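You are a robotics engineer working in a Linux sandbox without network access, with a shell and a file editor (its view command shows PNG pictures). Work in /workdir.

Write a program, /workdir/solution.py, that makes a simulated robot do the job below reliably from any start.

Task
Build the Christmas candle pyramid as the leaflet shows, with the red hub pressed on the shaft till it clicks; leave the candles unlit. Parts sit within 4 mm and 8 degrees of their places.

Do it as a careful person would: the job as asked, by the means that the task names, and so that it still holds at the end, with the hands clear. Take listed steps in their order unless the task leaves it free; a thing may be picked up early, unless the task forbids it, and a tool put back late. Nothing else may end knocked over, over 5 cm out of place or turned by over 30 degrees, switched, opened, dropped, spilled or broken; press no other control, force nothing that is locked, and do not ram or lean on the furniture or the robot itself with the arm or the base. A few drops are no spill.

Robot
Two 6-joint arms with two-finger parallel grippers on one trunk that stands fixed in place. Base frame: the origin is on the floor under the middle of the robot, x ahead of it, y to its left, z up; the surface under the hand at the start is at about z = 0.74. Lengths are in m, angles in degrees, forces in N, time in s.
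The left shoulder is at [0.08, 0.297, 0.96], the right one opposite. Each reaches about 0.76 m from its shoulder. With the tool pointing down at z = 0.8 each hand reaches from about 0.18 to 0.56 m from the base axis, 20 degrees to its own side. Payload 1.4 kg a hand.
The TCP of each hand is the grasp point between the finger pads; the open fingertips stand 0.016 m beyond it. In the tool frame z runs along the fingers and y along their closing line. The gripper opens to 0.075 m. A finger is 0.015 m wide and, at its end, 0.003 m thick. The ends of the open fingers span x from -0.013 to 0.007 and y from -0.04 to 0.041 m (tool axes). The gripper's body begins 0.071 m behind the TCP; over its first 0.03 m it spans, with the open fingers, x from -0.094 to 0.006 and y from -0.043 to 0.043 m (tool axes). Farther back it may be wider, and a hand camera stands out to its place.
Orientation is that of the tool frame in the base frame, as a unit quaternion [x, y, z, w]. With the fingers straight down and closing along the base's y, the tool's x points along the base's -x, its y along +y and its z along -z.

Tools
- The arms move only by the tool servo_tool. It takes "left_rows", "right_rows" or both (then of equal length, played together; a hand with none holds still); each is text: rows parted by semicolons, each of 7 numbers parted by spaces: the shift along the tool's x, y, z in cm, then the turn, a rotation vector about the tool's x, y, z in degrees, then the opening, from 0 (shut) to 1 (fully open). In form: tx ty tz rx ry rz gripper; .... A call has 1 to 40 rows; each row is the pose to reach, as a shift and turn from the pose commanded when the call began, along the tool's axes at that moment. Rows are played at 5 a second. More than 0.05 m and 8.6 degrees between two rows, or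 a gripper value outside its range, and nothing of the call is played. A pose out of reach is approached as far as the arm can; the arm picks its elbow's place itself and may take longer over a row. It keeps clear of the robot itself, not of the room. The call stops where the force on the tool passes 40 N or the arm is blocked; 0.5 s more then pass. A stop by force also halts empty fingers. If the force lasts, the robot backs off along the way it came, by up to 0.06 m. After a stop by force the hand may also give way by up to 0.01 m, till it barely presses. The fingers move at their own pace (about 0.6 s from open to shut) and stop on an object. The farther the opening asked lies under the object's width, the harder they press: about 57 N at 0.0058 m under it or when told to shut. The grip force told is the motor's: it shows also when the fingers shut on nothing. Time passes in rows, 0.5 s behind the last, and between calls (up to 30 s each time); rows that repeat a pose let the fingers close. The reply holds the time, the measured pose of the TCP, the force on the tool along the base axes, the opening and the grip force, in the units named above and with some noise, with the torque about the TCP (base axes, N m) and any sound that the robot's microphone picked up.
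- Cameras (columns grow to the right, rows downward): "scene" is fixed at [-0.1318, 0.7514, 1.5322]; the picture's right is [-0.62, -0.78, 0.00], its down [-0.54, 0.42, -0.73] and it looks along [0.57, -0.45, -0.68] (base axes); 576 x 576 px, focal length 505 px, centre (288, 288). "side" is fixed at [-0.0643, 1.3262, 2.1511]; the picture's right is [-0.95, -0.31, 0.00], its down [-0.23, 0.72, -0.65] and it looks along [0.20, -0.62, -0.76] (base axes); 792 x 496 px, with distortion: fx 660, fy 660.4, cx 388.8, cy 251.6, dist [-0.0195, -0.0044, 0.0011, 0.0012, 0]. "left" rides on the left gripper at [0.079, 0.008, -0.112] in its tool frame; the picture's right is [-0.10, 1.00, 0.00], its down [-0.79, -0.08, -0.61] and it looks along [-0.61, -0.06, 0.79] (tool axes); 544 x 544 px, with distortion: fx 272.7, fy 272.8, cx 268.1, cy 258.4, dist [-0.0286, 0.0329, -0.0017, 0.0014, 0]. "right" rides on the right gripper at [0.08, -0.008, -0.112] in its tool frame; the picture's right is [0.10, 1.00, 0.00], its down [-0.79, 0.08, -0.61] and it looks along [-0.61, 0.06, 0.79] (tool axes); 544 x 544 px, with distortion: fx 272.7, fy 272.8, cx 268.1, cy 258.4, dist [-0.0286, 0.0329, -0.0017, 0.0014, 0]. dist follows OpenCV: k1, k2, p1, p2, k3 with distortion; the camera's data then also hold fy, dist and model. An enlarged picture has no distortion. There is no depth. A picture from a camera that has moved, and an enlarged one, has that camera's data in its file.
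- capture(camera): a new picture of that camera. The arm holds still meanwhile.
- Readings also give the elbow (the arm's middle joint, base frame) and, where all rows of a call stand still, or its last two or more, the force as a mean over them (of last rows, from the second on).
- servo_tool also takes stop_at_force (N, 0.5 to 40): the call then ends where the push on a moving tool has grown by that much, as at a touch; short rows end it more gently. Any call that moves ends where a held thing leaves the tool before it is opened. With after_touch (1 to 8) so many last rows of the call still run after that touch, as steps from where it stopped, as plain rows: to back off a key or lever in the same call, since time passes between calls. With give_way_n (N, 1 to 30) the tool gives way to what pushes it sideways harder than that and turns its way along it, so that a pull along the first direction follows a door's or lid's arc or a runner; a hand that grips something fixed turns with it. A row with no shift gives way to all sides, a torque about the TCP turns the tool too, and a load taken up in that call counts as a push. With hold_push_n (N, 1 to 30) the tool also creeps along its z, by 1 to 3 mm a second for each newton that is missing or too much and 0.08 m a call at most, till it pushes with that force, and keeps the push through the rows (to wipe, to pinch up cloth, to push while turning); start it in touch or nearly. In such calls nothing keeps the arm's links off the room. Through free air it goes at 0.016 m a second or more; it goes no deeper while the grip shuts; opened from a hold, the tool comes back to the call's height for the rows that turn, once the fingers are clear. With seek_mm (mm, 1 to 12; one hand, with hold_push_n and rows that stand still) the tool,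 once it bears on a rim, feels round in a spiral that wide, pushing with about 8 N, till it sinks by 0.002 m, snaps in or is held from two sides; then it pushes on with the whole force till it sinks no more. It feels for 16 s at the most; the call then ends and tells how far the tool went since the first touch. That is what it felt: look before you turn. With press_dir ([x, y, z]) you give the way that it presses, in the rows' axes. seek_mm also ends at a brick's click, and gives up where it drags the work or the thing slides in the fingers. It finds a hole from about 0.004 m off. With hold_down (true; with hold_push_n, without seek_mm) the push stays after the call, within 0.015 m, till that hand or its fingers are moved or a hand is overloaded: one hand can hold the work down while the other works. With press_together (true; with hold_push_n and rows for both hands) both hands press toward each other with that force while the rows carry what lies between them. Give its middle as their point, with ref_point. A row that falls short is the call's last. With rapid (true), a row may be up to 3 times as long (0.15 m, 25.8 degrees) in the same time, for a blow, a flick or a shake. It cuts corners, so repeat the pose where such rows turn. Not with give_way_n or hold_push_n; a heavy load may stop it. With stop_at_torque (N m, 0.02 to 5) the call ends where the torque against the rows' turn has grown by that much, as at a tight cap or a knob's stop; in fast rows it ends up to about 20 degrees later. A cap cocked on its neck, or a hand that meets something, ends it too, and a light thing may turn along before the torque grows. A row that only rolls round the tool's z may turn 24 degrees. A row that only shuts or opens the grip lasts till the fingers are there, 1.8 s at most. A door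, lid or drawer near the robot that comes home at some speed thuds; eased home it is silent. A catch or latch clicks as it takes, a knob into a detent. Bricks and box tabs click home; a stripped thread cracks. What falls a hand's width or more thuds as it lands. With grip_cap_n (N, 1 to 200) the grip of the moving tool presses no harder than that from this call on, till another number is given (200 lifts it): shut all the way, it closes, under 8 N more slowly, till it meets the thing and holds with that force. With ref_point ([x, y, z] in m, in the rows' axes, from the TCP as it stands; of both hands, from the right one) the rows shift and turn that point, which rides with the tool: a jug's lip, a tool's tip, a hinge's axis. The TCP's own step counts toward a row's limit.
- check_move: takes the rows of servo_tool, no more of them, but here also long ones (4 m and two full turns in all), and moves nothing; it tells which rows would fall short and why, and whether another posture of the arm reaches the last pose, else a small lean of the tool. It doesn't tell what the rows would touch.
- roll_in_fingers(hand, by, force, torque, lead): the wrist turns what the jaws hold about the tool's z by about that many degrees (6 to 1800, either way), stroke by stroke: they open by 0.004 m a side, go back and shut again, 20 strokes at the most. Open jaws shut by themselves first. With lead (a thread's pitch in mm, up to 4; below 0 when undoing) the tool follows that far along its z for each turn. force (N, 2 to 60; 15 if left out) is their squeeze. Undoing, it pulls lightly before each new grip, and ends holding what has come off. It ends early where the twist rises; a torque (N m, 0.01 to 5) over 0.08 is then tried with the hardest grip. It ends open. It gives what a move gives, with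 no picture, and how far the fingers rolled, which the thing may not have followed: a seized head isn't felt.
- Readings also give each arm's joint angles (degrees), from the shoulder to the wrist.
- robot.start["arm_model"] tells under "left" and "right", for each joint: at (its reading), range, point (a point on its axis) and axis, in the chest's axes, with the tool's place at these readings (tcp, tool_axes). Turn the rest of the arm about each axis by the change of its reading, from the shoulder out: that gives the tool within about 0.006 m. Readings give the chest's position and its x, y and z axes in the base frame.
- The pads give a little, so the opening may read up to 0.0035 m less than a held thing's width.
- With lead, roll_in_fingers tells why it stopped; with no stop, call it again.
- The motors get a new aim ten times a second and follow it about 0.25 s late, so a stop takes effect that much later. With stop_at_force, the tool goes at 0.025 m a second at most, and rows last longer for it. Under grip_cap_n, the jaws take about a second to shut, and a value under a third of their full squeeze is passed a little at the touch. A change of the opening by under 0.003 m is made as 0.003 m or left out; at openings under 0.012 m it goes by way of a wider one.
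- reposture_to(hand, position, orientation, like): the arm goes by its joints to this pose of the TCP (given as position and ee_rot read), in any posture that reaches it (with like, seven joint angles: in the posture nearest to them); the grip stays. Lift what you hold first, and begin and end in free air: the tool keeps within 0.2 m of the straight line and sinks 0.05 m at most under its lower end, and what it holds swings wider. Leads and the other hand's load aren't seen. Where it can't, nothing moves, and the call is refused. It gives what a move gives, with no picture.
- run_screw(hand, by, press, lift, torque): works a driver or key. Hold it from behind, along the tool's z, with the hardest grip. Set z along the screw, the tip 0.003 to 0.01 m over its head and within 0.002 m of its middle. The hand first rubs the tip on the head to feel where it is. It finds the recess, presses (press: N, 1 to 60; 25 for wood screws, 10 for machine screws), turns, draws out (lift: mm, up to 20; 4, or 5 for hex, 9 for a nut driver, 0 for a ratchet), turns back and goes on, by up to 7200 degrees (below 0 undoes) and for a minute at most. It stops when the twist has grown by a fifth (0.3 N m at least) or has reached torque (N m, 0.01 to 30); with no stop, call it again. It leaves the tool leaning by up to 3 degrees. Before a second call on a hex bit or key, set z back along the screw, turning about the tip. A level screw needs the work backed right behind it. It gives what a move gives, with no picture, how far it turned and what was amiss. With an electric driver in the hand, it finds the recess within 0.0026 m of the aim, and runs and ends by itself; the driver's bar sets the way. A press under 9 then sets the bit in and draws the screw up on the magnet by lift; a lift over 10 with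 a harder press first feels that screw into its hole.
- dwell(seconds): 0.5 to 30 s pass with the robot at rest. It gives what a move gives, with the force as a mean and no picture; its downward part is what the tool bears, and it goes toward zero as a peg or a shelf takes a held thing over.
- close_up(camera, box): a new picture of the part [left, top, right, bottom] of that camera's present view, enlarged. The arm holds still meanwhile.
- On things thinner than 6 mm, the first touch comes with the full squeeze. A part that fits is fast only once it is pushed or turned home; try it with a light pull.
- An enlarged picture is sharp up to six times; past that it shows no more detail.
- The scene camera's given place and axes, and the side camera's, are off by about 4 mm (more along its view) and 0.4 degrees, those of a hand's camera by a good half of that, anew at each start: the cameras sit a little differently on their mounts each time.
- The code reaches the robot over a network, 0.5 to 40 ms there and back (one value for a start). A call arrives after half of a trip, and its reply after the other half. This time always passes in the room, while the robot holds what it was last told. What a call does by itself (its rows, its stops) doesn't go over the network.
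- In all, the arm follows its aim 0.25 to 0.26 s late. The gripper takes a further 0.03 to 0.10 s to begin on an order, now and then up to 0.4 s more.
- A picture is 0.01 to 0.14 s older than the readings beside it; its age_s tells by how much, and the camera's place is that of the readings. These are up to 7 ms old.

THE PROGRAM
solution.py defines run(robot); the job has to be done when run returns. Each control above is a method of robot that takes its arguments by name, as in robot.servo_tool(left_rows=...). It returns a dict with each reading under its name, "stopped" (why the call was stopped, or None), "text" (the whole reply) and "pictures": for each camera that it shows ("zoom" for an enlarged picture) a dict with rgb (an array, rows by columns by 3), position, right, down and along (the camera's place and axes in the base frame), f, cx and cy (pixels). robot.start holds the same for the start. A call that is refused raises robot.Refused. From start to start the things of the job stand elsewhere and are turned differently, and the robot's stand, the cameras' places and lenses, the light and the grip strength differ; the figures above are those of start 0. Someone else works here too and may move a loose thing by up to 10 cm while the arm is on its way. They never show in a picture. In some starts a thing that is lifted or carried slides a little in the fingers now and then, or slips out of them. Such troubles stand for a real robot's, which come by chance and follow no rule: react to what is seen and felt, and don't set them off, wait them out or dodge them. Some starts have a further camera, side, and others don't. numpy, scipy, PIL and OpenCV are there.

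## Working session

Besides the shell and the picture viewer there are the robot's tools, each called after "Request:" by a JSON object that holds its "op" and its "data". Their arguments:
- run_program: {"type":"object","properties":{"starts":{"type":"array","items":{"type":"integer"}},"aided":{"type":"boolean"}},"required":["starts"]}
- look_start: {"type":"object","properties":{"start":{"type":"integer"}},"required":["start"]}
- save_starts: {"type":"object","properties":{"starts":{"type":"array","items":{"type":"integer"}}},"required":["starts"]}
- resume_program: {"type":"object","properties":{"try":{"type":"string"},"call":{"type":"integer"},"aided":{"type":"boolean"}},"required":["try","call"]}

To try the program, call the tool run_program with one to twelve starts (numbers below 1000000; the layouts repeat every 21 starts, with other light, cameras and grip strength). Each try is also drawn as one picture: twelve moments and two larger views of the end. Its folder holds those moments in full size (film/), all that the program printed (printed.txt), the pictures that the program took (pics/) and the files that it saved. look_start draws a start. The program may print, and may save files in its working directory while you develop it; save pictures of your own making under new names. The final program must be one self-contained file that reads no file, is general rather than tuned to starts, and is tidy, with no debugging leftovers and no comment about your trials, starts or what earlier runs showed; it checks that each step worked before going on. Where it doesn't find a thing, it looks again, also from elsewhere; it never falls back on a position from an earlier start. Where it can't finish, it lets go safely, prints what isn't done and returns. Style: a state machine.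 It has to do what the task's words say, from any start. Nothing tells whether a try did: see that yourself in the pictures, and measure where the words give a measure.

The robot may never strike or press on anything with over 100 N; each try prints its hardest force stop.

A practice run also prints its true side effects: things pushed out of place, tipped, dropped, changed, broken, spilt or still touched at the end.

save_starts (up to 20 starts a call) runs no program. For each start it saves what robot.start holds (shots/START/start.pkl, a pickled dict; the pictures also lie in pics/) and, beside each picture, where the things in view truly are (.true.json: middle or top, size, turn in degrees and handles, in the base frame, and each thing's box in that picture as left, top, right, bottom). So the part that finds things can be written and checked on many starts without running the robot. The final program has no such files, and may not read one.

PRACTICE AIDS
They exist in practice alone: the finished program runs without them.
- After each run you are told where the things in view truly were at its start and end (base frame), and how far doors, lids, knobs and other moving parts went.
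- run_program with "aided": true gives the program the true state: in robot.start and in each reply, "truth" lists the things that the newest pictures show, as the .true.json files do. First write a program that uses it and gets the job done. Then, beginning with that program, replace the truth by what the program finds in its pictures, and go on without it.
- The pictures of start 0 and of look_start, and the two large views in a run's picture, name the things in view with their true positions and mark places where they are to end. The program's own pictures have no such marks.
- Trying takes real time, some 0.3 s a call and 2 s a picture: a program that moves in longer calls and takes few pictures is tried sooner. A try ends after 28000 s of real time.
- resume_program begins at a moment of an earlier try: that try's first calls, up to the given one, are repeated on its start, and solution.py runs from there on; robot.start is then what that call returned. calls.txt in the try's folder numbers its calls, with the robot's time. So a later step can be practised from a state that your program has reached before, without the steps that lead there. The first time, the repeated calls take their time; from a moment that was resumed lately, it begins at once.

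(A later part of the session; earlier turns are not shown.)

Request:
{"op": "run_program", "data": {"starts": [281,284,273,274,277,279,283,286,289,290,291,292]}}

```text
start 281: the program ran to its end; ended at 1490 s after 1291 calls; force stops 0; side effects: none; picture: runs/053_start281/film.png
truly, at the start (base frame, m): eight-sided pyramid base middle [0.556, 0.038, 0.758], turned -90.0 degrees; white turntable middle [0.622, -0.301, 0.84], turned -90.0 degrees; wooden snowman middle [0.368, 0.128, 0.778], turned -153.0 degrees; wooden fir tree middle [0.352, 0.215, 0.773], turned 20.0 degrees; wooden fir tree middle [0.374, 0.04, 0.782], turned -69.0 degrees; turned pillar middle [0.489, -0.12, 0.819], turned -90.0 degrees; turned pillar middle [0.489, -0.166, 0.819], turned -90.0 degrees; turned pillar middle [0.489, -0.212, 0.819], turned -90.0 degrees; turned pillar middle [0.489, -0.258, 0.819], turned -90.0 degrees; top cross middle [0.622, -0.174, 0.761], turned -90.0 degrees; fan paddle middle [0.489, 0.338, 0.771], turned -90.0 degrees; fan paddle middle [0.353, 0.307, 0.752], turned -66.0 degrees; fan paddle middle [0.489, 0.188, 0.771], turned -90.0 degrees; fan paddle middle [0.662, 0.386, 0.754], turned 88.0 degrees; fan paddle middle [0.625, 0.263, 0.771], turned -90.0 degrees; fan paddle middle [0.625, 0.188, 0.771], turned -90.0 degrees
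truly, at the end (base frame, m): eight-sided pyramid base middle [0.555, 0.034, 0.758], turned -94.0 degrees; white turntable middle [0.555, 0.034, 0.845], turned -93.0 degrees; wooden snowman middle [0.521, 0.036, 0.8], turned -91.0 degrees; wooden fir tree middle [0.574, 0.063, 0.804], turned 142.0 degrees; wooden fir tree middle [0.572, 0.003, 0.805], turned -107.0 degrees; turned pillar middle [0.611, 0.082, 0.824], turned -72.0 degrees; turned pillar middle [0.507, 0.089, 0.824], turned -54.0 degrees; turned pillar middle [0.5, -0.014, 0.824], turned -77.0 degrees; turned pillar middle [0.604, -0.022, 0.825], turned -88.0 degrees; top cross middle [0.555, 0.033, 0.894], turned -94.0 degrees; fan paddle middle [0.552, -0.038, 0.94], turned 178.0 degrees; fan paddle middle [0.491, 0.001, 0.939], turned 118.0 degrees; fan paddle middle [0.616, -0.004, 0.94], turned -122.0 degrees; fan paddle middle [0.619, 0.068, 0.94], turned -62.0 degrees; fan paddle middle [0.494, 0.073, 0.94], turned 58.0 degrees; fan paddle middle [0.558, 0.106, 0.94], turned -2.0 degrees
The pyramid is built.
seated 20 troubles 1 calls 1291

start 284: the program ran to its end; ended at 1141 s after 1064 calls; force stops 0; side effects: none; picture: runs/053_start284/film.png
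truly, at the start (base frame, m): eight-sided pyramid base middle [0.518, 0.162, 0.758], turned -92.0 degrees; white turntable middle [0.553, -0.159, 0.84], turned -92.0 degrees; wooden snowman middle [0.358, 0.223, 0.781], turned -92.0 degrees; wooden fir tree middle [0.422, 0.276, 0.761], turned -106.0 degrees; wooden fir tree middle [0.357, 0.167, 0.785], turned -92.0 degrees; turned pillar middle [0.426, 0.027, 0.819], turned -92.0 degrees; turned pillar middle [0.424, -0.019, 0.819], turned -92.0 degrees; turned pillar middle [0.423, -0.065, 0.819], turned -92.0 degrees; turned pillar middle [0.421, -0.111, 0.819], turned -92.0 degrees; top cross middle [0.557, -0.032, 0.761], turned -92.0 degrees; fan paddle middle [0.442, 0.484, 0.771], turned -92.0 degrees; fan paddle middle [0.328, 0.402, 0.753], turned -159.0 degrees; fan paddle middle [0.449, 0.391, 0.768], turned -45.0 degrees; fan paddle middle [0.578, 0.48, 0.771], turned -92.0 degrees; fan paddle middle [0.6, 0.41, 0.764], turned -98.0 degrees; fan paddle middle [0.573, 0.33, 0.771], turned -92.0 degrees
truly, at the end (base frame, m): eight-sided pyramid base middle [0.523, 0.154, 0.758], turned -98.0 degrees; white turntable middle [0.523, 0.154, 0.845], turned -100.0 degrees; wooden snowman middle [0.489, 0.16, 0.8], turned -94.0 degrees; wooden fir tree middle [0.535, 0.122, 0.804], turned 160.0 degrees; wooden fir tree middle [0.546, 0.181, 0.804], turned -63.0 degrees; turned pillar middle [0.567, 0.096, 0.824], turned -87.0 degrees; turned pillar middle [0.464, 0.11, 0.824], turned -81.0 degrees; turned pillar middle [0.581, 0.199, 0.824], turned -63.0 degrees; turned pillar middle [0.478, 0.213, 0.824], turned -64.0 degrees; top cross middle [0.524, 0.154, 0.894], turned -98.0 degrees; fan paddle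 middle [0.456, 0.128, 0.94], turned 112.0 degrees; fan paddle middle [0.467, 0.199, 0.94], turned 52.0 degrees; fan paddle middle [0.534, 0.225, 0.94], turned -8.0 degrees; fan paddle middle [0.513, 0.083, 0.94], turned 172.0 degrees; fan paddle middle [0.59, 0.181, 0.94], turned -68.0 degrees; fan paddle middle [0.579, 0.11, 0.94], turned -128.0 degrees
The pyramid is built.
seated 20 troubles 0 calls 1064

start 273: the program ran to its end; ended at 1478 s after 1254 calls; force stops 0; side effects: none; picture: runs/053_start273/film.png
truly, at the start (base frame, m): eight-sided pyramid base middle [0.52, 0.21, 0.758], turned -90.0 degrees; white turntable middle [0.565, -0.109, 0.84], turned -90.0 degrees; wooden snowman middle [0.294, 0.41, 0.769], turned 92.0 degrees; wooden fir tree middle [0.34, 0.473, 0.782], turned 13.0 degrees; wooden fir tree middle [0.314, 0.17, 0.782], turned 150.0 degrees; turned pillar middle [0.432, 0.072, 0.819], turned -90.0 degrees; turned pillar middle [0.432, 0.026, 0.819], turned -90.0 degrees; turned pillar middle [0.432, -0.02, 0.819], turned -90.0 degrees; turned pillar middle [0.432, -0.066, 0.819], turned -90.0 degrees; top cross middle [0.565, 0.018, 0.761], turned -90.0 degrees; fan paddle middle [0.433, 0.53, 0.771], turned -90.0 degrees; fan paddle middle [0.354, 0.597, 0.749], turned -87.0 degrees; fan paddle middle [0.454, 0.395, 0.756], turned -12.0 degrees; fan paddle middle [0.569, 0.53, 0.771], turned -90.0 degrees; fan paddle middle [0.569, 0.455, 0.771], turned -90.0 degrees; fan paddle middle [0.569, 0.38, 0.771], turned -90.0 degrees
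truly, at the end (base frame, m): eight-sided pyramid base middle [0.523, 0.205, 0.758], turned -94.0 degrees; white turntable middle [0.523, 0.205, 0.845], turned -93.0 degrees; wooden snowman middle [0.488, 0.208, 0.801], turned -92.0 degrees; wooden fir tree middle [0.542, 0.235, 0.804], turned -12.0 degrees; wooden fir tree middle [0.539, 0.174, 0.804], turned 106.0 degrees; turned pillar middle [0.579, 0.253, 0.824], turned -79.0 degrees; turned pillar middle [0.475, 0.261, 0.824], turned -46.0 degrees; turned pillar middle [0.571, 0.149, 0.824], turned -20.0 degrees; turned pillar middle [0.468, 0.157, 0.824], turned -94.0 degrees; top cross middle [0.524, 0.206, 0.894], turned -94.0 degrees; fan paddle middle [0.583, 0.166, 0.94], turned -124.0 degrees; fan paddle middle [0.464, 0.245, 0.94], turned 56.0 degrees; fan paddle middle [0.528, 0.277, 0.94], turned -4.0 degrees; fan paddle middle [0.588, 0.237, 0.94], turned -64.0 degrees; fan paddle middle [0.519, 0.133, 0.94], turned 176.0 degrees; fan paddle middle [0.459, 0.173, 0.94], turned 116.0 degrees
The pyramid is built.
seated 20 troubles 2 calls 1254

start 274: the program ran to its end; ended at 1351 s after 1166 calls; force stops 0; side effects: none; picture: runs/053_start274/film.png
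truly, at the start (base frame, m): eight-sided pyramid base middle [0.47, 0.01, 0.758], turned -90.0 degrees; white turntable middle [0.515, -0.309, 0.84], turned -90.0 degrees; wooden snowman middle [0.364, 0.15, 0.778], turned -140.0 degrees; wooden fir tree middle [0.291, 0.253, 0.782], turned 111.0 degrees; wooden fir tree middle [0.246, -0.11, 0.773], turned 93.0 degrees; turned pillar middle [0.382, -0.128, 0.819], turned -90.0 degrees; turned pillar middle [0.382, -0.174, 0.819], turned -90.0 degrees; turned pillar middle [0.382, -0.22, 0.819], turned -90.0 degrees; turned pillar middle [0.382, -0.266, 0.819], turned -90.0 degrees; top cross middle [0.515, -0.182, 0.761], turned -90.0 degrees; fan paddle middle [0.383, 0.33, 0.771], turned -90.0 degrees; fan paddle middle [0.383, 0.255, 0.771], turned -90.0 degrees; fan paddle middle [0.266, 0.163, 0.759], turned -128.0 degrees; fan paddle middle [0.519, 0.33, 0.771], turned -90.0 degrees; fan paddle middle [0.519, 0.255, 0.771], turned -90.0 degrees; fan paddle middle [0.519, 0.18, 0.771], turned -90.0 degrees
truly, at the end (base frame, m): eight-sided pyramid base middle [0.471, 0.004, 0.758], turned -88.0 degrees; white turntable middle [0.471, 0.004, 0.845], turned -90.0 degrees; wooden snowman middle [0.436, 0.004, 0.8], turned -87.0 degrees; wooden fir tree middle [0.489, 0.034, 0.805], turned 49.0 degrees; wooden fir tree middle [0.489, -0.027, 0.804], turned -84.0 degrees; turned pillar middle [0.521, 0.058, 0.824], turned -59.0 degrees; turned pillar middle [0.525, -0.046, 0.824], turned -82.0 degrees; turned pillar middle [0.417, 0.054, 0.824], turned -48.0 degrees; turned pillar middle [0.421, -0.05, 0.824], turned 28.0 degrees; top cross middle [0.472, 0.004, 0.894], turned -88.0 degrees; fan paddle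 middle [0.472, 0.076, 0.94], turned -1.0 degrees; fan paddle middle [0.409, 0.041, 0.94], turned 59.0 degrees; fan paddle middle [0.408, -0.031, 0.94], turned 119.0 degrees; fan paddle middle [0.47, -0.068, 0.94], turned 179.0 degrees; fan paddle middle [0.533, -0.033, 0.94], turned -121.0 degrees; fan paddle middle [0.534, 0.039, 0.94], turned -61.0 degrees
The pyramid is built.
seated 20 troubles 0 calls 1166

start 277: the program ran to its end; ended at 1574 s after 1333 calls; force stops 0; side effects: none; picture: runs/053_start277/film.png
truly, at the start (base frame, m): eight-sided pyramid base middle [0.579, 0.066, 0.758], turned -90.0 degrees; white turntable middle [0.625, -0.253, 0.84], turned -90.0 degrees; wooden snowman middle [0.335, 0.15, 0.769], turned 55.0 degrees; wooden fir tree middle [0.38, 0.205, 0.782], turned -103.0 degrees; wooden fir tree middle [0.373, -0.109, 0.782], turned 100.0 degrees; turned pillar middle [0.492, -0.073, 0.819], turned -90.0 degrees; turned pillar middle [0.492, -0.119, 0.819], turned -90.0 degrees; turned pillar middle [0.492, -0.165, 0.819], turned -90.0 degrees; turned pillar middle [0.492, -0.211, 0.819], turned -90.0 degrees; top cross middle [0.625, -0.126, 0.761], turned -90.0 degrees; fan paddle middle [0.411, 0.41, 0.754], turned -3.0 degrees; fan paddle middle [0.49, 0.31, 0.771], turned -90.0 degrees; fan paddle middle [0.491, 0.235, 0.771], turned -90.0 degrees; fan paddle middle [0.631, 0.407, 0.762], turned 73.0 degrees; fan paddle middle [0.626, 0.311, 0.771], turned -90.0 degrees; fan paddle middle [0.627, 0.236, 0.771], turned -90.0 degrees
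truly, at the end (base frame, m): eight-sided pyramid base middle [0.58, 0.057, 0.758], turned -94.0 degrees; white turntable middle [0.581, 0.057, 0.845], turned -94.0 degrees; wooden snowman middle [0.546, 0.059, 0.801], turned -92.0 degrees; wooden fir tree middle [0.6, 0.086, 0.804], turned 66.0 degrees; wooden fir tree middle [0.596, 0.026, 0.804], turned 71.0 degrees; turned pillar middle [0.636, 0.105, 0.824], turned -79.0 degrees; turned pillar middle [0.524, 0.009, 0.824], turned -78.0 degrees; turned pillar middle [0.532, 0.113, 0.824], turned -53.0 degrees; turned pillar middle [0.628, 0.001, 0.824], turned -109.0 degrees; top cross middle [0.58, 0.057, 0.894], turned -94.0 degrees; fan paddle middle [0.516, 0.026, 0.94], turned 116.0 degrees; fan paddle middle [0.575, -0.015, 0.94], turned 176.0 degrees; fan paddle middle [0.645, 0.088, 0.94], turned -64.0 degrees; fan paddle middle [0.521, 0.097, 0.94], turned 56.0 degrees; fan paddle middle [0.586, 0.129, 0.94], turned -4.0 degrees; fan paddle middle [0.64, 0.016, 0.94], turned -124.0 degrees
The pyramid is built.
seated 20 troubles 2 calls 1333

start 279: the program ran to its end; ended at 1489 s after 1281 calls; force stops 0; side effects: none; picture: runs/053_start279/film.png
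truly, at the start (base frame, m): eight-sided pyramid base middle [0.57, 0.16, 0.758], turned -90.0 degrees; white turntable middle [0.615, -0.159, 0.84], turned -90.0 degrees; wooden snowman middle [0.338, 0.232, 0.769], turned -125.0 degrees; wooden fir tree middle [0.369, 0.319, 0.782], turned -43.0 degrees; wooden fir tree middle [0.386, -0.074, 0.782], turned 1.0 degrees; turned pillar middle [0.482, 0.022, 0.819], turned -90.0 degrees; turned pillar middle [0.482, -0.024, 0.819], turned -90.0 degrees; turned pillar middle [0.482, -0.07, 0.819], turned -90.0 degrees; turned pillar middle [0.482, -0.116, 0.819], turned -90.0 degrees; top cross middle [0.615, -0.032, 0.761], turned -90.0 degrees; fan paddle middle [0.483, 0.48, 0.771], turned -90.0 degrees; fan paddle middle [0.323, 0.446, 0.745], turned -35.0 degrees; fan paddle middle [0.483, 0.33, 0.771], turned -90.0 degrees; fan paddle middle [0.635, 0.495, 0.762], turned 65.0 degrees; fan paddle middle [0.619, 0.405, 0.771], turned -90.0 degrees; fan paddle middle [0.461, 0.397, 0.77], turned -93.0 degrees
truly, at the end (base frame, m): eight-sided pyramid base middle [0.568, 0.163, 0.758], turned -87.0 degrees; white turntable middle [0.568, 0.163, 0.845], turned -87.0 degrees; wooden snowman middle [0.534, 0.162, 0.8], turned -83.0 degrees; wooden fir tree middle [0.588, 0.134, 0.805], turned -83.0 degrees; wooden fir tree middle [0.584, 0.195, 0.805], turned -110.0 degrees; turned pillar middle [0.618, 0.217, 0.824], turned -81.0 degrees; turned pillar middle [0.623, 0.114, 0.824], turned -22.0 degrees; turned pillar middle [0.514, 0.213, 0.824], turned -53.0 degrees; turned pillar middle [0.519, 0.108, 0.824], turned -52.0 degrees; top cross middle [0.569, 0.163, 0.894], turned -87.0 degrees; fan paddle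 middle [0.627, 0.203, 0.94], turned -56.0 degrees; fan paddle middle [0.508, 0.123, 0.939], turned 124.0 degrees; fan paddle middle [0.632, 0.131, 0.94], turned -116.0 degrees; fan paddle middle [0.503, 0.195, 0.939], turned 64.0 degrees; fan paddle middle [0.572, 0.091, 0.94], turned -176.0 degrees; fan paddle middle [0.563, 0.235, 0.94], turned 3.0 degrees
The pyramid is built.
seated 20 troubles 1 calls 1281

start 283: the program ran to its end; ended at 1413 s after 1218 calls; force stops 0; side effects: none; picture: runs/053_start283/film.png
truly, at the start (base frame, m): eight-sided pyramid base middle [0.52, 0.06, 0.758], turned -90.0 degrees; white turntable middle [0.565, -0.259, 0.84], turned -90.0 degrees; wooden snowman middle [0.313, 0.107, 0.778], turned 145.0 degrees; wooden fir tree middle [0.427, 0.183, 0.761], turned -142.0 degrees; wooden fir tree middle [0.3, 0.057, 0.773], turned -11.0 degrees; turned pillar middle [0.432, -0.078, 0.819], turned -90.0 degrees; turned pillar middle [0.432, -0.124, 0.819], turned -90.0 degrees; turned pillar middle [0.432, -0.17, 0.819], turned -90.0 degrees; turned pillar middle [0.432, -0.216, 0.819], turned -90.0 degrees; top cross middle [0.565, -0.132, 0.761], turned -90.0 degrees; fan paddle middle [0.433, 0.38, 0.771], turned -90.0 degrees; fan paddle middle [0.433, 0.305, 0.771], turned -90.0 degrees; fan paddle middle [0.288, 0.325, 0.752], turned -58.0 degrees; fan paddle middle [0.605, 0.386, 0.756], turned 47.0 degrees; fan paddle middle [0.616, 0.233, 0.756], turned 175.0 degrees; fan paddle middle [0.497, 0.204, 0.762], turned -89.0 degrees
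truly, at the end (base frame, m): eight-sided pyramid base middle [0.522, 0.053, 0.758], turned -91.0 degrees; white turntable middle [0.522, 0.052, 0.845], turned -87.0 degrees; wooden snowman middle [0.487, 0.051, 0.801], turned -88.0 degrees; wooden fir tree middle [0.54, 0.023, 0.804], turned -56.0 degrees; wooden fir tree middle [0.538, 0.084, 0.805], turned 99.0 degrees; turned pillar middle [0.575, 0.103, 0.824], turned -76.0 degrees; turned pillar middle [0.471, 0.106, 0.824], turned -63.0 degrees; turned pillar middle [0.573, -0.001, 0.824], turned -77.0 degrees; turned pillar middle [0.469, 0.001, 0.824], turned -66.0 degrees; top cross middle [0.522, 0.052, 0.894], turned -91.0 degrees; fan paddle middle [0.584, 0.09, 0.94], turned -58.0 degrees; fan paddle middle [0.525, -0.02, 0.939], turned -178.0 degrees; fan paddle middle [0.461, 0.014, 0.94], turned 122.0 degrees; fan paddle middle [0.459, 0.086, 0.94], turned 62.0 degrees; fan paddle middle [0.52, 0.124, 0.94], turned 2.0 degrees; fan paddle middle [0.586, 0.018, 0.939], turned -118.0 degrees
The pyramid is built.
seated 20 troubles 0 calls 1218

start 286: the program ran to its end; ended at 1331 s after 1117 calls; force stops 0; side effects: none; picture: runs/053_start286/film.png
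truly, at the start (base frame, m): eight-sided pyramid base middle [0.571, 0.108, 0.758], turned -88.0 degrees; white turntable middle [0.629, -0.209, 0.84], turned -88.0 degrees; wooden snowman middle [0.407, 0.158, 0.781], turned -88.0 degrees; wooden fir tree middle [0.351, 0.414, 0.782], turned 114.0 degrees; wooden fir tree middle [0.368, 0.017, 0.782], turned 108.0 degrees; turned pillar middle [0.488, -0.033, 0.819], turned -88.0 degrees; turned pillar middle [0.49, -0.079, 0.819], turned -88.0 degrees; turned pillar middle [0.492, -0.125, 0.819], turned -88.0 degrees; turned pillar middle [0.494, -0.171, 0.819], turned -88.0 degrees; top cross middle [0.623, -0.082, 0.761], turned -88.0 degrees; fan paddle middle [0.407, 0.507, 0.756], turned -25.0 degrees; fan paddle middle [0.474, 0.349, 0.771], turned -88.0 degrees; fan paddle middle [0.338, 0.285, 0.752], turned -65.0 degrees; fan paddle middle [0.607, 0.43, 0.771], turned -88.0 degrees; fan paddle middle [0.642, 0.355, 0.762], turned -98.0 degrees; fan paddle middle [0.538, 0.258, 0.761], turned 40.0 degrees
truly, at the end (base frame, m): eight-sided pyramid base middle [0.57, 0.105, 0.758], turned -87.0 degrees; white turntable middle [0.57, 0.105, 0.845], turned -87.0 degrees; wooden snowman middle [0.535, 0.103, 0.8], turned -85.0 degrees; wooden fir tree middle [0.586, 0.136, 0.805], turned -146.0 degrees; wooden fir tree middle [0.589, 0.075, 0.804], turned 106.0 degrees; turned pillar middle [0.62, 0.159, 0.824], turned -53.0 degrees; turned pillar middle [0.624, 0.055, 0.824], turned -30.0 degrees; turned pillar middle [0.516, 0.155, 0.824], turned -72.0 degrees; turned pillar middle [0.52, 0.05, 0.824], turned -68.0 degrees; top cross middle [0.57, 0.104, 0.894], turned -88.0 degrees; fan paddle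 middle [0.51, 0.065, 0.94], turned 124.0 degrees; fan paddle middle [0.575, 0.033, 0.94], turned -176.0 degrees; fan paddle middle [0.634, 0.073, 0.94], turned -116.0 degrees; fan paddle middle [0.63, 0.145, 0.94], turned -56.0 degrees; fan paddle middle [0.565, 0.177, 0.94], turned 4.0 degrees; fan paddle middle [0.506, 0.137, 0.94], turned 64.0 degrees
The pyramid is built.
seated 20 troubles 0 calls 1117

start 289: the program ran to its end; ended at 1500 s after 1241 calls; force stops 0; side effects: none; picture: runs/053_start289/film.png
truly, at the start (base frame, m): eight-sided pyramid base middle [0.57, 0.01, 0.758], turned -90.0 degrees; white turntable middle [0.615, -0.309, 0.84], turned -90.0 degrees; wooden snowman middle [0.651, 0.195, 0.778], turned -158.0 degrees; wooden fir tree middle [0.446, 0.129, 0.764], turned 114.0 degrees; wooden fir tree middle [0.408, 0.01, 0.785], turned -90.0 degrees; turned pillar middle [0.482, -0.128, 0.819], turned -90.0 degrees; turned pillar middle [0.482, -0.174, 0.819], turned -90.0 degrees; turned pillar middle [0.482, -0.22, 0.819], turned -90.0 degrees; turned pillar middle [0.482, -0.266, 0.819], turned -90.0 degrees; top cross middle [0.615, -0.182, 0.761], turned -90.0 degrees; fan paddle middle [0.468, 0.344, 0.771], turned 56.0 degrees; fan paddle middle [0.483, 0.255, 0.771], turned -90.0 degrees; fan paddle middle [0.548, 0.169, 0.767], turned -93.0 degrees; fan paddle middle [0.619, 0.33, 0.771], turned -90.0 degrees; fan paddle middle [0.619, 0.255, 0.771], turned -90.0 degrees; fan paddle middle [0.348, 0.228, 0.751], turned -156.0 degrees
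truly, at the end (base frame, m): eight-sided pyramid base middle [0.572, 0.006, 0.758], turned -94.0 degrees; white turntable middle [0.571, 0.006, 0.845], turned -95.0 degrees; wooden snowman middle [0.536, 0.009, 0.801], turned -95.0 degrees; wooden fir tree middle [0.591, 0.034, 0.804], turned -170.0 degrees; wooden fir tree middle [0.586, -0.026, 0.805], turned 28.0 degrees; turned pillar middle [0.627, 0.054, 0.824], turned -74.0 degrees; turned pillar middle [0.516, -0.042, 0.824], turned -109.0 degrees; turned pillar middle [0.62, -0.05, 0.825], turned -92.0 degrees; turned pillar middle [0.523, 0.062, 0.824], turned -69.0 degrees; top cross middle [0.572, 0.005, 0.894], turned -94.0 degrees; fan paddle middle [0.576, 0.078, 0.94], turned -3.0 degrees; fan paddle middle [0.632, -0.033, 0.94], turned -123.0 degrees; fan paddle middle [0.636, 0.039, 0.94], turned -63.0 degrees; fan paddle middle [0.507, -0.026, 0.94], turned 117.0 degrees; fan paddle middle [0.568, -0.066, 0.94], turned 177.0 degrees; fan paddle middle [0.511, 0.045, 0.94], turned 57.0 degrees
The pyramid is built.
seated 20 troubles 0 calls 1241

start 290: the program ran to its end; ended at 1771 s after 1423 calls; force stops 0; side effects: none; picture: runs/053_start290/film.png
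truly, at the start (base frame, m): eight-sided pyramid base middle [0.47, 0.06, 0.758], turned -90.0 degrees; white turntable middle [0.515, -0.259, 0.84], turned -90.0 degrees; wooden snowman middle [0.238, 0.16, 0.769], turned 105.0 degrees; wooden fir tree middle [0.279, 0.412, 0.782], turned 91.0 degrees; wooden fir tree middle [0.248, 0.069, 0.773], turned 178.0 degrees; turned pillar middle [0.382, -0.078, 0.819], turned -90.0 degrees; turned pillar middle [0.382, -0.124, 0.819], turned -90.0 degrees; turned pillar middle [0.382, -0.17, 0.819], turned -90.0 degrees; turned pillar middle [0.382, -0.216, 0.819], turned -90.0 degrees; top cross middle [0.515, -0.132, 0.761], turned -90.0 degrees; fan paddle middle [0.383, 0.38, 0.771], turned -90.0 degrees; fan paddle middle [0.383, 0.305, 0.771], turned -90.0 degrees; fan paddle middle [0.383, 0.23, 0.771], turned -90.0 degrees; fan paddle middle [0.535, 0.392, 0.767], turned -56.0 degrees; fan paddle middle [0.519, 0.305, 0.771], turned -90.0 degrees; fan paddle middle [0.542, 0.201, 0.756], turned -87.0 degrees
truly, at the end (base frame, m): eight-sided pyramid base middle [0.471, 0.053, 0.758], turned -88.0 degrees; white turntable middle [0.471, 0.054, 0.845], turned -87.0 degrees; wooden snowman middle [0.436, 0.052, 0.8], turned -85.0 degrees; wooden fir tree middle [0.49, 0.024, 0.805], turned 19.0 degrees; wooden fir tree middle [0.487, 0.085, 0.804], turned -64.0 degrees; turned pillar middle [0.42, 0.0, 0.824], turned -84.0 degrees; turned pillar middle [0.521, 0.107, 0.824], turned -73.0 degrees; turned pillar middle [0.525, 0.002, 0.824], turned -72.0 degrees; turned pillar middle [0.418, 0.104, 0.824], turned -68.0 degrees; top cross middle [0.472, 0.053, 0.894], turned -88.0 degrees; fan paddle middle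 [0.535, 0.022, 0.94], turned -116.0 degrees; fan paddle middle [0.465, 0.125, 0.94], turned 5.0 degrees; fan paddle middle [0.477, -0.018, 0.94], turned -175.0 degrees; fan paddle middle [0.406, 0.085, 0.94], turned 65.0 degrees; fan paddle middle [0.412, 0.013, 0.94], turned 125.0 degrees; fan paddle middle [0.53, 0.095, 0.94], turned -55.0 degrees
The pyramid is built.
seated 20 troubles 3 calls 1423

start 291: the program ran to its end; ended at 1509 s after 1269 calls; force stops 0; side effects: none; picture: runs/053_start291/film.png
truly, at the start (base frame, m): eight-sided pyramid base middle [0.57, 0.06, 0.758], turned -90.0 degrees; white turntable middle [0.615, -0.259, 0.84], turned -90.0 degrees; wooden snowman middle [0.364, 0.377, 0.778], turned 36.0 degrees; wooden fir tree middle [0.336, 0.134, 0.773], turned 179.0 degrees; wooden fir tree middle [0.347, 0.053, 0.773], turned 54.0 degrees; turned pillar middle [0.482, -0.078, 0.819], turned -90.0 degrees; turned pillar middle [0.482, -0.124, 0.819], turned -90.0 degrees; turned pillar middle [0.482, -0.17, 0.819], turned -90.0 degrees; turned pillar middle [0.482, -0.216, 0.819], turned -90.0 degrees; top cross middle [0.615, -0.132, 0.761], turned -90.0 degrees; fan paddle middle [0.472, 0.391, 0.772], turned 80.0 degrees; fan paddle middle [0.483, 0.305, 0.771], turned -90.0 degrees; fan paddle middle [0.483, 0.23, 0.771], turned -90.0 degrees; fan paddle middle [0.619, 0.38, 0.771], turned -90.0 degrees; fan paddle middle [0.619, 0.305, 0.771], turned -90.0 degrees; fan paddle middle [0.619, 0.23, 0.771], turned -90.0 degrees
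truly, at the end (base frame, m): eight-sided pyramid base middle [0.572, 0.054, 0.758], turned -95.0 degrees; white turntable middle [0.572, 0.054, 0.845], turned -93.0 degrees; wooden snowman middle [0.537, 0.056, 0.8], turned -92.0 degrees; wooden fir tree middle [0.588, 0.023, 0.805], turned 140.0 degrees; wooden fir tree middle [0.591, 0.084, 0.804], turned 59.0 degrees; turned pillar middle [0.628, 0.102, 0.824], turned -59.0 degrees; turned pillar middle [0.525, 0.111, 0.824], turned -75.0 degrees; turned pillar middle [0.516, 0.006, 0.824], turned -52.0 degrees; turned pillar middle [0.62, -0.002, 0.824], turned -97.0 degrees; top cross middle [0.572, 0.054, 0.894], turned -95.0 degrees; fan paddle middle [0.512, 0.094, 0.939], turned 56.0 degrees; fan paddle middle [0.567, -0.017, 0.94], turned 176.0 degrees; fan paddle middle [0.507, 0.023, 0.94], turned 116.0 degrees; fan paddle middle [0.577, 0.126, 0.94], turned -4.0 degrees; fan paddle middle [0.636, 0.087, 0.94], turned -64.0 degrees; fan paddle middle [0.632, 0.015, 0.94], turned -124.0 degrees
The pyramid is built.
seated 20 troubles 1 calls 1269

start 292: the program ran to its end; ended at 1458 s after 1282 calls; force stops 0; side effects: none; picture: runs/053_start292/film.png
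truly, at the start (base frame, m): eight-sided pyramid base middle [0.601, 0.089, 0.758], turned -3.0 degrees; white turntable middle [0.609, -0.259, 0.84], turned -91.0 degrees; wooden snowman middle [0.465, 0.171, 0.778], turned -7.0 degrees; wooden fir tree middle [0.377, 0.302, 0.782], turned 102.0 degrees; wooden fir tree middle [0.439, 0.053, 0.782], turned 125.0 degrees; turned pillar middle [0.48, -0.076, 0.819], turned -91.0 degrees; turned pillar middle [0.479, -0.122, 0.819], turned -91.0 degrees; turned pillar middle [0.478, -0.168, 0.819], turned -91.0 degrees; turned pillar middle [0.477, -0.214, 0.819], turned -91.0 degrees; top cross middle [0.612, -0.132, 0.761], turned -91.0 degrees; fan paddle middle [0.441, 0.396, 0.772], turned -125.0 degrees; fan paddle middle [0.486, 0.307, 0.771], turned -91.0 degrees; fan paddle middle [0.485, 0.232, 0.771], turned -91.0 degrees; fan paddle middle [0.657, 0.4, 0.755], turned -91.0 degrees; fan paddle middle [0.623, 0.267, 0.771], turned -150.0 degrees; fan paddle middle [0.353, 0.135, 0.751], turned -174.0 degrees
truly, at the end (base frame, m): eight-sided pyramid base middle [0.581, 0.09, 0.758], turned 1.0 degrees; white turntable middle [0.581, 0.09, 0.845], turned -91.0 degrees; wooden snowman middle [0.546, 0.09, 0.8], turned -89.0 degrees; wooden fir tree middle [0.599, 0.12, 0.805], turned -125.0 degrees; wooden fir tree middle [0.598, 0.059, 0.804], turned 164.0 degrees; turned pillar middle [0.632, 0.143, 0.824], turned -68.0 degrees; turned pillar middle [0.531, 0.036, 0.824], turned -90.0 degrees; turned pillar middle [0.529, 0.14, 0.824], turned -73.0 degrees; turned pillar middle [0.635, 0.039, 0.824], turned -92.0 degrees; top cross middle [0.582, 0.09, 0.894], turned 1.0 degrees; fan paddle middle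 [0.581, 0.161, 0.94], turned 0.0 degrees; fan paddle middle [0.643, 0.053, 0.94], turned -120.0 degrees; fan paddle middle [0.581, 0.018, 0.94], turned 180.0 degrees; fan paddle middle [0.518, 0.054, 0.94], turned 120.0 degrees; fan paddle middle [0.643, 0.125, 0.94], turned -60.0 degrees; fan paddle middle [0.519, 0.126, 0.94], turned 60.0 degrees
The pyramid is built.
seated 20 troubles 0 calls 1282
```

```bash
cd /workdir; for d in runs/053_*; do echo "$d"; grep -n -B0 -E "^!!|examined|== (set_aside|take_off|uncover|lay_down|press)|SOUND" $d/dev.txt | cut -c1-170; done
```

```text
runs/053_start273
665:!! trouble Lost('the candle is not where it was') 
--
1048:== press call 785 cpu 129
--
1064:   SOUND snap
--
1489:!! trouble Blocked('the fingers do not get round the paddle') 
--
1540:   examined tree True [ 0.2  -0.28  0.14 -0.02 -0.1   0.  ]
--
1550:   examined snowman True [-0.09  0.18 -0.08  0.6  -0.47 -2.45]
runs/053_start274
975:== press call 728 cpu 123
--
1000:   SOUND snap
runs/053_start277
1001:== press call 746 cpu 117
--
1017:   SOUND snap
--
1374:!! trouble Lost('the paddle is not where it was') 
--
1514:   examined snowman True [-0.22  0.49 -0.18  0.47 -0.52  0.23]
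--
1790:   examined snowman True [ 0.23  0.42 -0.23 -0.19 -0.62 -1.95]
--
1822:!! trouble NoWay('out of reach') 
runs/053_start279
974:== press call 738 cpu 112
--
991:   SOUND snap
--
1210:!! trouble Lost('the paddle is not where it was') 
runs/053_start281
1062:== press call 794 cpu 121
--
1079:   SOUND snap
--
1548:!! trouble Lost('the paddle is not where it was') 
runs/053_start283
1037:== press call 794 cpu 133
--
1053:   SOUND snap
runs/053_start284
549:   examined snowman True [-0.16 -0.03 -0.1  -0.12 -0.69 -5.9 ]
--
990:== press call 733 cpu 132
--
1005:   SOUND snap
runs/053_start286
952:== press call 722 cpu 117
--
968:   SOUND snap
--
1554:   examined snowman True [ 0.17 -0.83 -0.19 -0.11 -1.05 -3.46]
runs/053_start289
1015:== press call 745 cpu 120
--
1030:   SOUND snap
runs/053_start290
282:!! trouble NoWay('out of reach') 
--
355:!! trouble Short('the arm has fallen short') 
--
1284:== press call 886 cpu 149
--
1300:   SOUND snap
--
1457:!! trouble NoWay('no free way') 
--
2137:   examined pillar True [-0.13 -0.04  0.78 -0.36 -0.17  0.  ]
--
2154:   examined snowman True [-0.32 -1.66  0.92 -0.02 -1.59  0.32]
runs/053_start291
991:== press call 747 cpu 117
--
1013:   SOUND snap
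--
1399:!! trouble Lost('the paddle is not where it was') 
runs/053_start292
1119:== press call 843 cpu 114
--
1141:   SOUND snap
--
1767:   examined snowman True [ 0.66  0.37 -0.25  0.15 -1.05  2.13]
```

View /workdir/runs/053_start290/film.png

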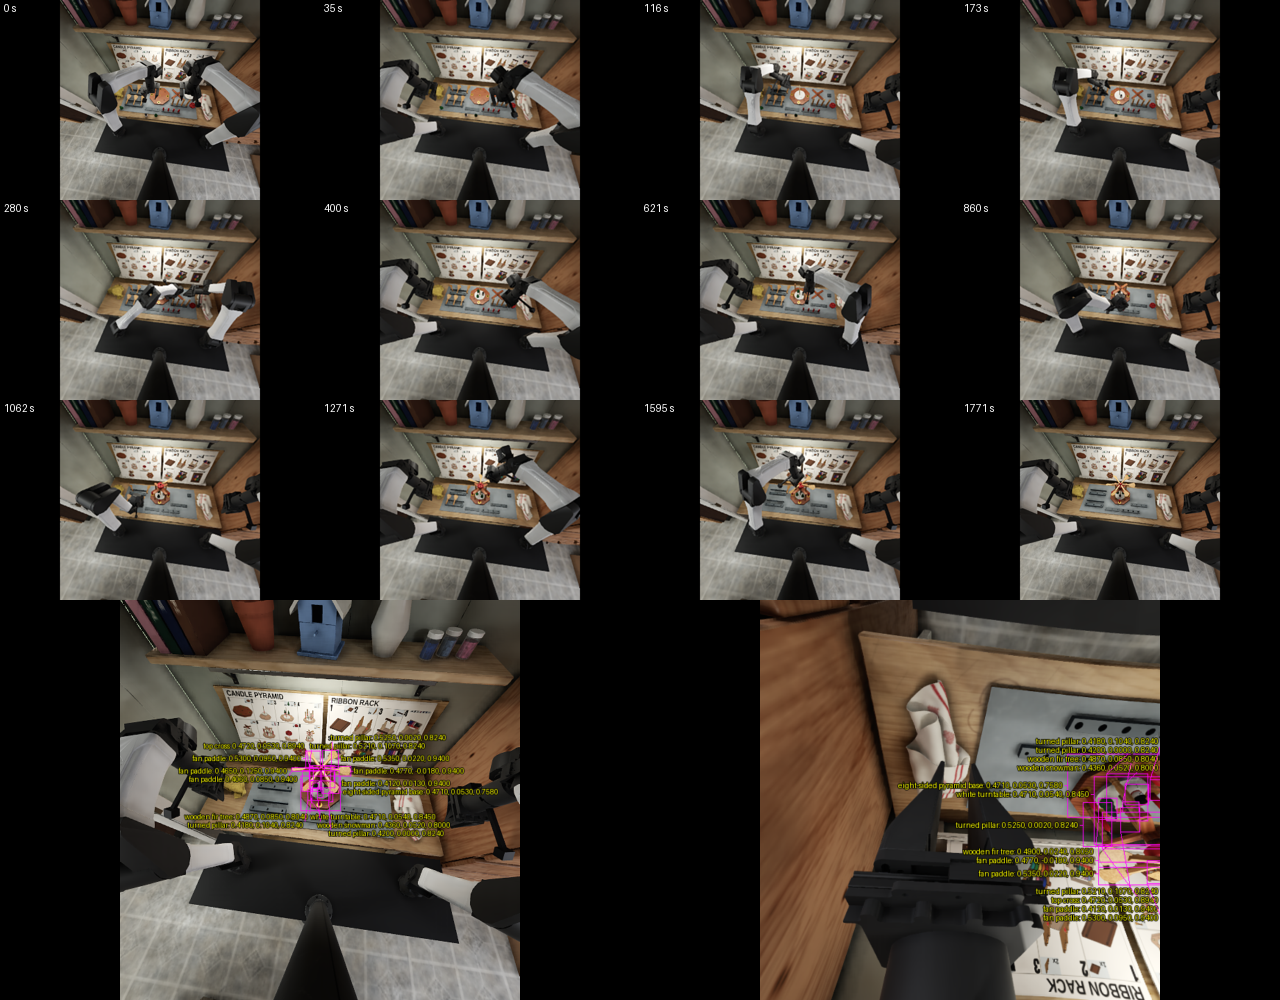

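```bash
cd /workdir; show(){ echo "#### $1"; sed -n "$2,$3p" runs/053_start$1/dev.txt | grep -v -E "hover|travel|confirm|settle" | cut -c1-200; }; show 277 1345 1392; show 279 1180 1228; show 281 1520 1566
```

```text
#### 277
       hub       0.87/118   0.2  -0.1  -0.1  -0.2   0.1   0.0 | sd   0.9   0.6   0.4   0.6   0.7   0.8
       turntable 0.91/104  -0.1   0.7   0.1  -0.1   0.1   1.3 | sd   0.8   0.8   0.4   0.5   0.2   3.4
       base      0.89/19    0.6  -0.3  -0.0  -0.0  -0.0   0.2 | sd   0.8   0.7   0.1   0.0   0.0   0.6
   moved [ 0.38 -0.3   0.07] [ -0.27   0.37 104.06]
== choose call 961 cpu 174
== plan call 961 cpu 174
   route paddle 7.6 [('left', 42, array([20.,  0., 25.])), ('right', 90, array([46.,  7., 18.])), ('left', 30, array([19.,  0., 25.]))] turn 0 39.3s
== take call 961 cpu 187
     look 227 tray 0.93/635 | l  -0.4  -0.2   0.5   0.0   0.1  -0.0 m1
       paddle    0.87/146   0.7  -0.3  -0.4  -1.8  -0.1  -0.0 | sd   1.6   0.4   0.8   0.7   0.3   0.2
     look 228 tray 0.95/560 | l  -0.3  -0.7  -0.1  -0.0   0.1  -0.1 m1
       paddle    0.88/134   0.2   0.0  -0.0  -0.3  -0.0   0.0 | sd   1.3   0.3   0.5   0.5   0.2   0.2
   grasp miss [ 0.11 -0.33  1.39] [-4.16  0.09  1.99]
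   width 9.2 10.3
   lifted [ 0.59  0.11 -3.49]
     look 229 tray 0.98/618 | l  -0.7   0.9  -0.8   0.0   0.2   0.1 m4
       paddle    0.90/109   0.4  -0.2  -0.2   0.3  -0.2  -0.3 | sd   0.8   0.2   1.5   0.7   0.5   0.7
   twin [3.52 1.11]
== plan call 973 cpu 187
   route paddle 7.7 [('left', 42, array([21., -0., 26.])), ('right', 90, array([46.,  7., 18.])), ('left', 30, array([19.,  0., 25.]))] turn 0 9.4s
== hand_over call 973 cpu 192
     look 230 tray 0.88/374 | l   0.3   0.7  -0.3   0.0   0.2  -0.2 m7
       paddle    0.88/15   -0.1  -0.0  -0.9   0.5   0.8   0.3 | sd   1.5   0.9   2.1   1.2   0.9   1.3
     look 231 WIDE tray 0.88/376 | l   0.3   0.7  -0.3   0.0   0.2  -0.2 m7
       paddle    0.96/12    5.4   0.3   4.7   2.5  -2.0   1.9 | sd   4.4   2.8   7.6   4.2   4.7   4.0
!! trouble Lost('the paddle is not where it was') 
== recover call 976 cpu 193
     look 232 tray 0.84/866 | l   0.4   0.5  -0.8   0.0   0.2  -0.1 m5 | r   0.2  -0.5  -0.3  -0.1   0.0  -0.1 m1
   regain 0.85 [-0.77  1.12  0.97 -0.93  0.4   2.18]
== plan call 982 cpu 194
   route paddle 1.5 [('left', 42, array([19.,  0., 26.])), ('right', 90, array([46.,  7., 18.])), ('left', 30, array([19.,  0., 25.]))] turn 0 27.8s
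== hand_over call 982 cpu 205
     look 233 tray 0.66/200 | l   0.8   0.4   0.4  -0.1   0.1  -0.0 m3
       paddle    0.92/109   0.3  -1.1  -0.4   1.0  -0.1  -1.7 | sd   0.9   0.2   1.7   0.8   0.5   0.7
   twin [3.55 0.55]
   held change [ 0.44  0.09 -0.41  1.   -0.14 -1.7 ]
     look 234 tray 0.84/440 | r  -0.1   0.2  -0.1   0.0   0.0   0.0 m0
       paddle    0.93/174  -0.0  -0.7   0.5   0.5   0.0  -0.5 | sd   0.7   0.4   0.7   0.4   0.2   0.3
     look 235 tray 0.85/471 | r   0.7  -0.9  -0.5  -0.1   0.0  -0.2 m3
#### 279
     look 201 tray 0.77/52 | l  -0.1  -0.0   0.1  -0.0   0.0  -0.0 m0
       paddle    0.49/23   -0.0  -0.1   0.1   0.2  -0.7   1.3 | sd   0.7   0.6   0.3   1.1   0.5   1.3
       hub       0.90/397  -0.0   0.0  -0.0  -0.1  -0.5   0.2 | sd   0.8   0.8   0.3   0.5   0.5   0.9
       turntable 0.00/0     0.1  -0.1  -0.0  -0.1  -0.2   1.3 | sd   0.7   0.7   0.3   0.5   0.4   1.5
       base      0.00/0     0.3  -0.2  -0.0  -0.0  -0.0   0.3 | sd   1.2   1.3   0.1   0.0   0.0   1.1
   grasp miss [-0.89  1.78 -0.68] [ 1.38 -0.2   1.51]
     look 202 tray 0.95/64 | l  -0.2  -0.0  -0.5   0.0   0.0  -0.0 m0
       paddle    0.83/6     0.0  -0.0  -0.0  -0.2   0.1  -0.3 | sd   0.7   0.6   0.4   1.1   0.6   1.4
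       hub       0.90/396  -0.0  -0.0   0.0   0.0   0.3  -0.1 | sd   0.7   0.5   0.3   0.4   0.4   0.8
       turntable 0.50/2    -0.2   0.1   0.0   0.1   0.1  -0.7 | sd   0.7   0.7   0.3   0.4   0.4   1.6
       base      0.00/0    -0.5   0.1   0.0   0.0   0.0  -0.1 | sd   1.0   1.0   0.1   0.0   0.0   1.1
   grasp miss [-1.96 -1.24 -1.03] [ 9.29 -1.04  0.89]
   width 9.2 10.3
   lag [ 1.68  1.98 -0.  ] [-7.88  4.13 -0.49]
   lag [ 1.68  1.98 -0.  ] [-7.88  4.13 -0.49]
   lag [ 1.68  1.98 -0.  ] [-7.88  4.13 -0.49]
   steered 89.60889760116058 [-1.33 -1.7   0.  ] [-7.88  4.13 -0.49]
     look 203 tray 0.77/97 | l   0.1   0.3  -0.4  -0.0   0.0   0.0 m0
       paddle    0.12/54   -0.0   0.1   0.1   0.3  -5.0  -5.2 | sd   1.1   0.9   0.5   1.4   0.7   1.7
       hub       0.96/377  -0.0  -0.0   0.2  -0.1  -0.0   0.0 | sd   1.1   1.0   0.4   0.7   0.7   0.8
       turntable 0.00/0     0.0  -0.0   0.2   0.2  -0.0   1.1 | sd   1.1   1.1   0.4   0.6   0.6   2.3
       base      1.00/9    -0.2  -1.3   0.0  -0.0   0.0  -0.0 | sd   1.1   1.0   0.1   0.0   0.0   1.8
     look 204 WIDE tray 0.75/96 | l  -0.0   0.1  -0.3  -0.0   0.0   0.0 m0
       paddle    0.19/72   -0.7   0.6  -0.6   7.9   5.5 -22.2 | sd   2.1   1.7   0.6   2.1   1.3   2.5
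       hub       0.96/377  -0.1   0.0   0.2   0.1   0.4   0.0 | sd   2.1   2.1   0.8   1.2   1.2   0.8
       turntable 0.00/0    -0.0  -0.0   0.2   0.2  -0.1   1.3 | sd   2.1   2.1   0.8   1.1   1.2   3.4
       base      1.00/9    -0.3  -1.5   0.0  -0.0   0.0  -0.2 | sd   1.7   1.1   0.1   0.0   0.0   3.1
!! trouble Lost('the paddle is not where it was') 
== recover call 880 cpu 153
== survey call 882 cpu 153
     look 205 tray 0.82/785 | l   0.3  -0.6  -0.6   0.1  -0.1  -0.0 m1
     look 206 tray 0.74/687 | l   0.0  -0.7  -0.2  -0.2  -0.0  -0.1 m2
     look 207 tray 0.82/625 | l  -0.1   1.6  -0.4   0.2  -0.0   0.2 m5
     look 208 tray 0.82/812 | l   0.4  -0.7   0.0  -0.1   0.0  -0.1 m1
     look 209 tray 0.83/768 | l   0.2  -0.5  -0.8  -0.1   0.0  -0.1 m2
     look 210 tray 0.78/796 | l  -0.3  -0.3   1.4  -0.2   0.0  -0.1 m6
     look 211 tray 0.76/821 | l   1.0   0.4  -0.1   0.1  -0.1  -0.0 m2
#### 281
     look 255 tray 0.92/403 | l   0.2  -0.1   0.7   0.0  -0.0   0.0 m2
       paddle    0.83/193   0.3   0.1   0.1   0.1  -0.1   0.0 | sd   0.8   0.3   0.3   0.4   0.2   0.2
   grasp miss [1.64 0.2  1.64] [-6.81 -1.58  1.37]
   width 40.9 43.4
   lifted [-1.97 -0.92 -1.04]
     look 256 tray 0.87/488 | l  -0.4  -0.9  -0.8   0.0   0.1  -0.1 m5
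       paddle    0.83/198  -2.6   1.2  -2.9  -0.9  -2.6   0.6 | sd   0.8   0.2   0.8   0.5   0.3   0.3
   twin [3.79 1.62]
== plan call 1108 cpu 204
   route paddle 8.9 [('left', 48, array([94., -6., 25.])), ('right', 105, array([ 4.,  0., 13.])), ('left', 30, array([36.,  0., 19.]))] turn 75 15.8s
== hand_over call 1108 cpu 212
     look 257 tray 0.69/329 | l   1.3   0.2   0.4  -0.1  -0.2  -0.1 m4
       paddle    0.81/199   0.4   0.2   0.4  -0.1   0.3  -0.1 | sd   0.8   0.2   0.8   0.5   0.3   0.3
   twin [3.53 2.28]
   held change [ 0.34  0.18  0.41 -0.13  0.27 -0.08]
     look 258 tray 0.84/507 | r   0.6  -0.4   1.5   0.0  -0.2   0.1 m5
       paddle    0.90/154   0.6  -1.2   0.1   0.6   0.2   0.1 | sd   1.8   0.5   0.7   0.5   0.2   0.5
     look 259 tray 0.83/447 | r  -0.1  -0.4   0.4   0.0   0.0   0.0 m1
       paddle    0.63/190   0.6  -0.0  -0.6   0.0  -0.1  -0.2 | sd   1.5   0.5   0.5   0.4   0.2   0.4
   grasp miss [-1.49 -0.41  1.45] [-2.13 -1.7   3.18]
   width 9.2 10.3
     look 260 tray 0.85/581 | r  -0.3  -0.1   0.2   0.0   0.0   0.0 m1
       paddle    0.57/153  -0.6   0.1   0.7   0.1   0.1  -0.5 | sd   1.0   0.2   1.3   0.2   0.3   0.6
     look 261 WIDE tray 0.85/581 | r  -0.3  -0.1   0.2   0.0   0.0   0.0 m1
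       paddle    0.58/150  -1.4   0.2   1.8   0.2   0.2  -0.6 | sd   1.4   0.3   2.0   0.2   0.3   0.6
!! trouble Lost('the paddle is not where it was') 
== recover call 1124 cpu 214
     look 262 tray 0.83/1078 | r  -0.4   0.0   0.1   0.0   0.0   0.1 m1 | l   0.0   0.4  -0.7   0.0   0.1  -0.0 m1
   regain 0.86 [-0.83  0.15  0.87 -0.04  0.13 -0.19]
== plan call 1130 cpu 215
   route paddle 8.9 [('right', 105, array([ 2., -0., 14.])), ('left', 30, array([36.,  0., 19.]))] turn 75 3.0s
== hand_over call 1130 cpu 218
     look 263 tray 0.79/545 | r   0.4  -0.9   1.1   0.1  -0.0  -0.1 m5
       paddle    0.64/151  -0.3   0.2   0.7   0.1   0.1  -0.5 | sd   1.1   0.2   1.5   0.2   0.3   0.6
   twin [1.04 0.96]
   held change [-0.29 -0.01  0.67  0.12  0.08 -0.55]
     look 264 tray 0.86/563 | l  -0.7   0.9  -1.9   0.1   0.3   0.0 m5
       paddle    0.93/231   0.4   0.2  -0.8  -0.3   0.0   0.5 | sd   0.5   0.4   0.9   0.3   0.4   0.6
     look 265 tray 0.81/532 | l   0.4   1.3  -0.4   0.0   0.1   0.1 m4
```

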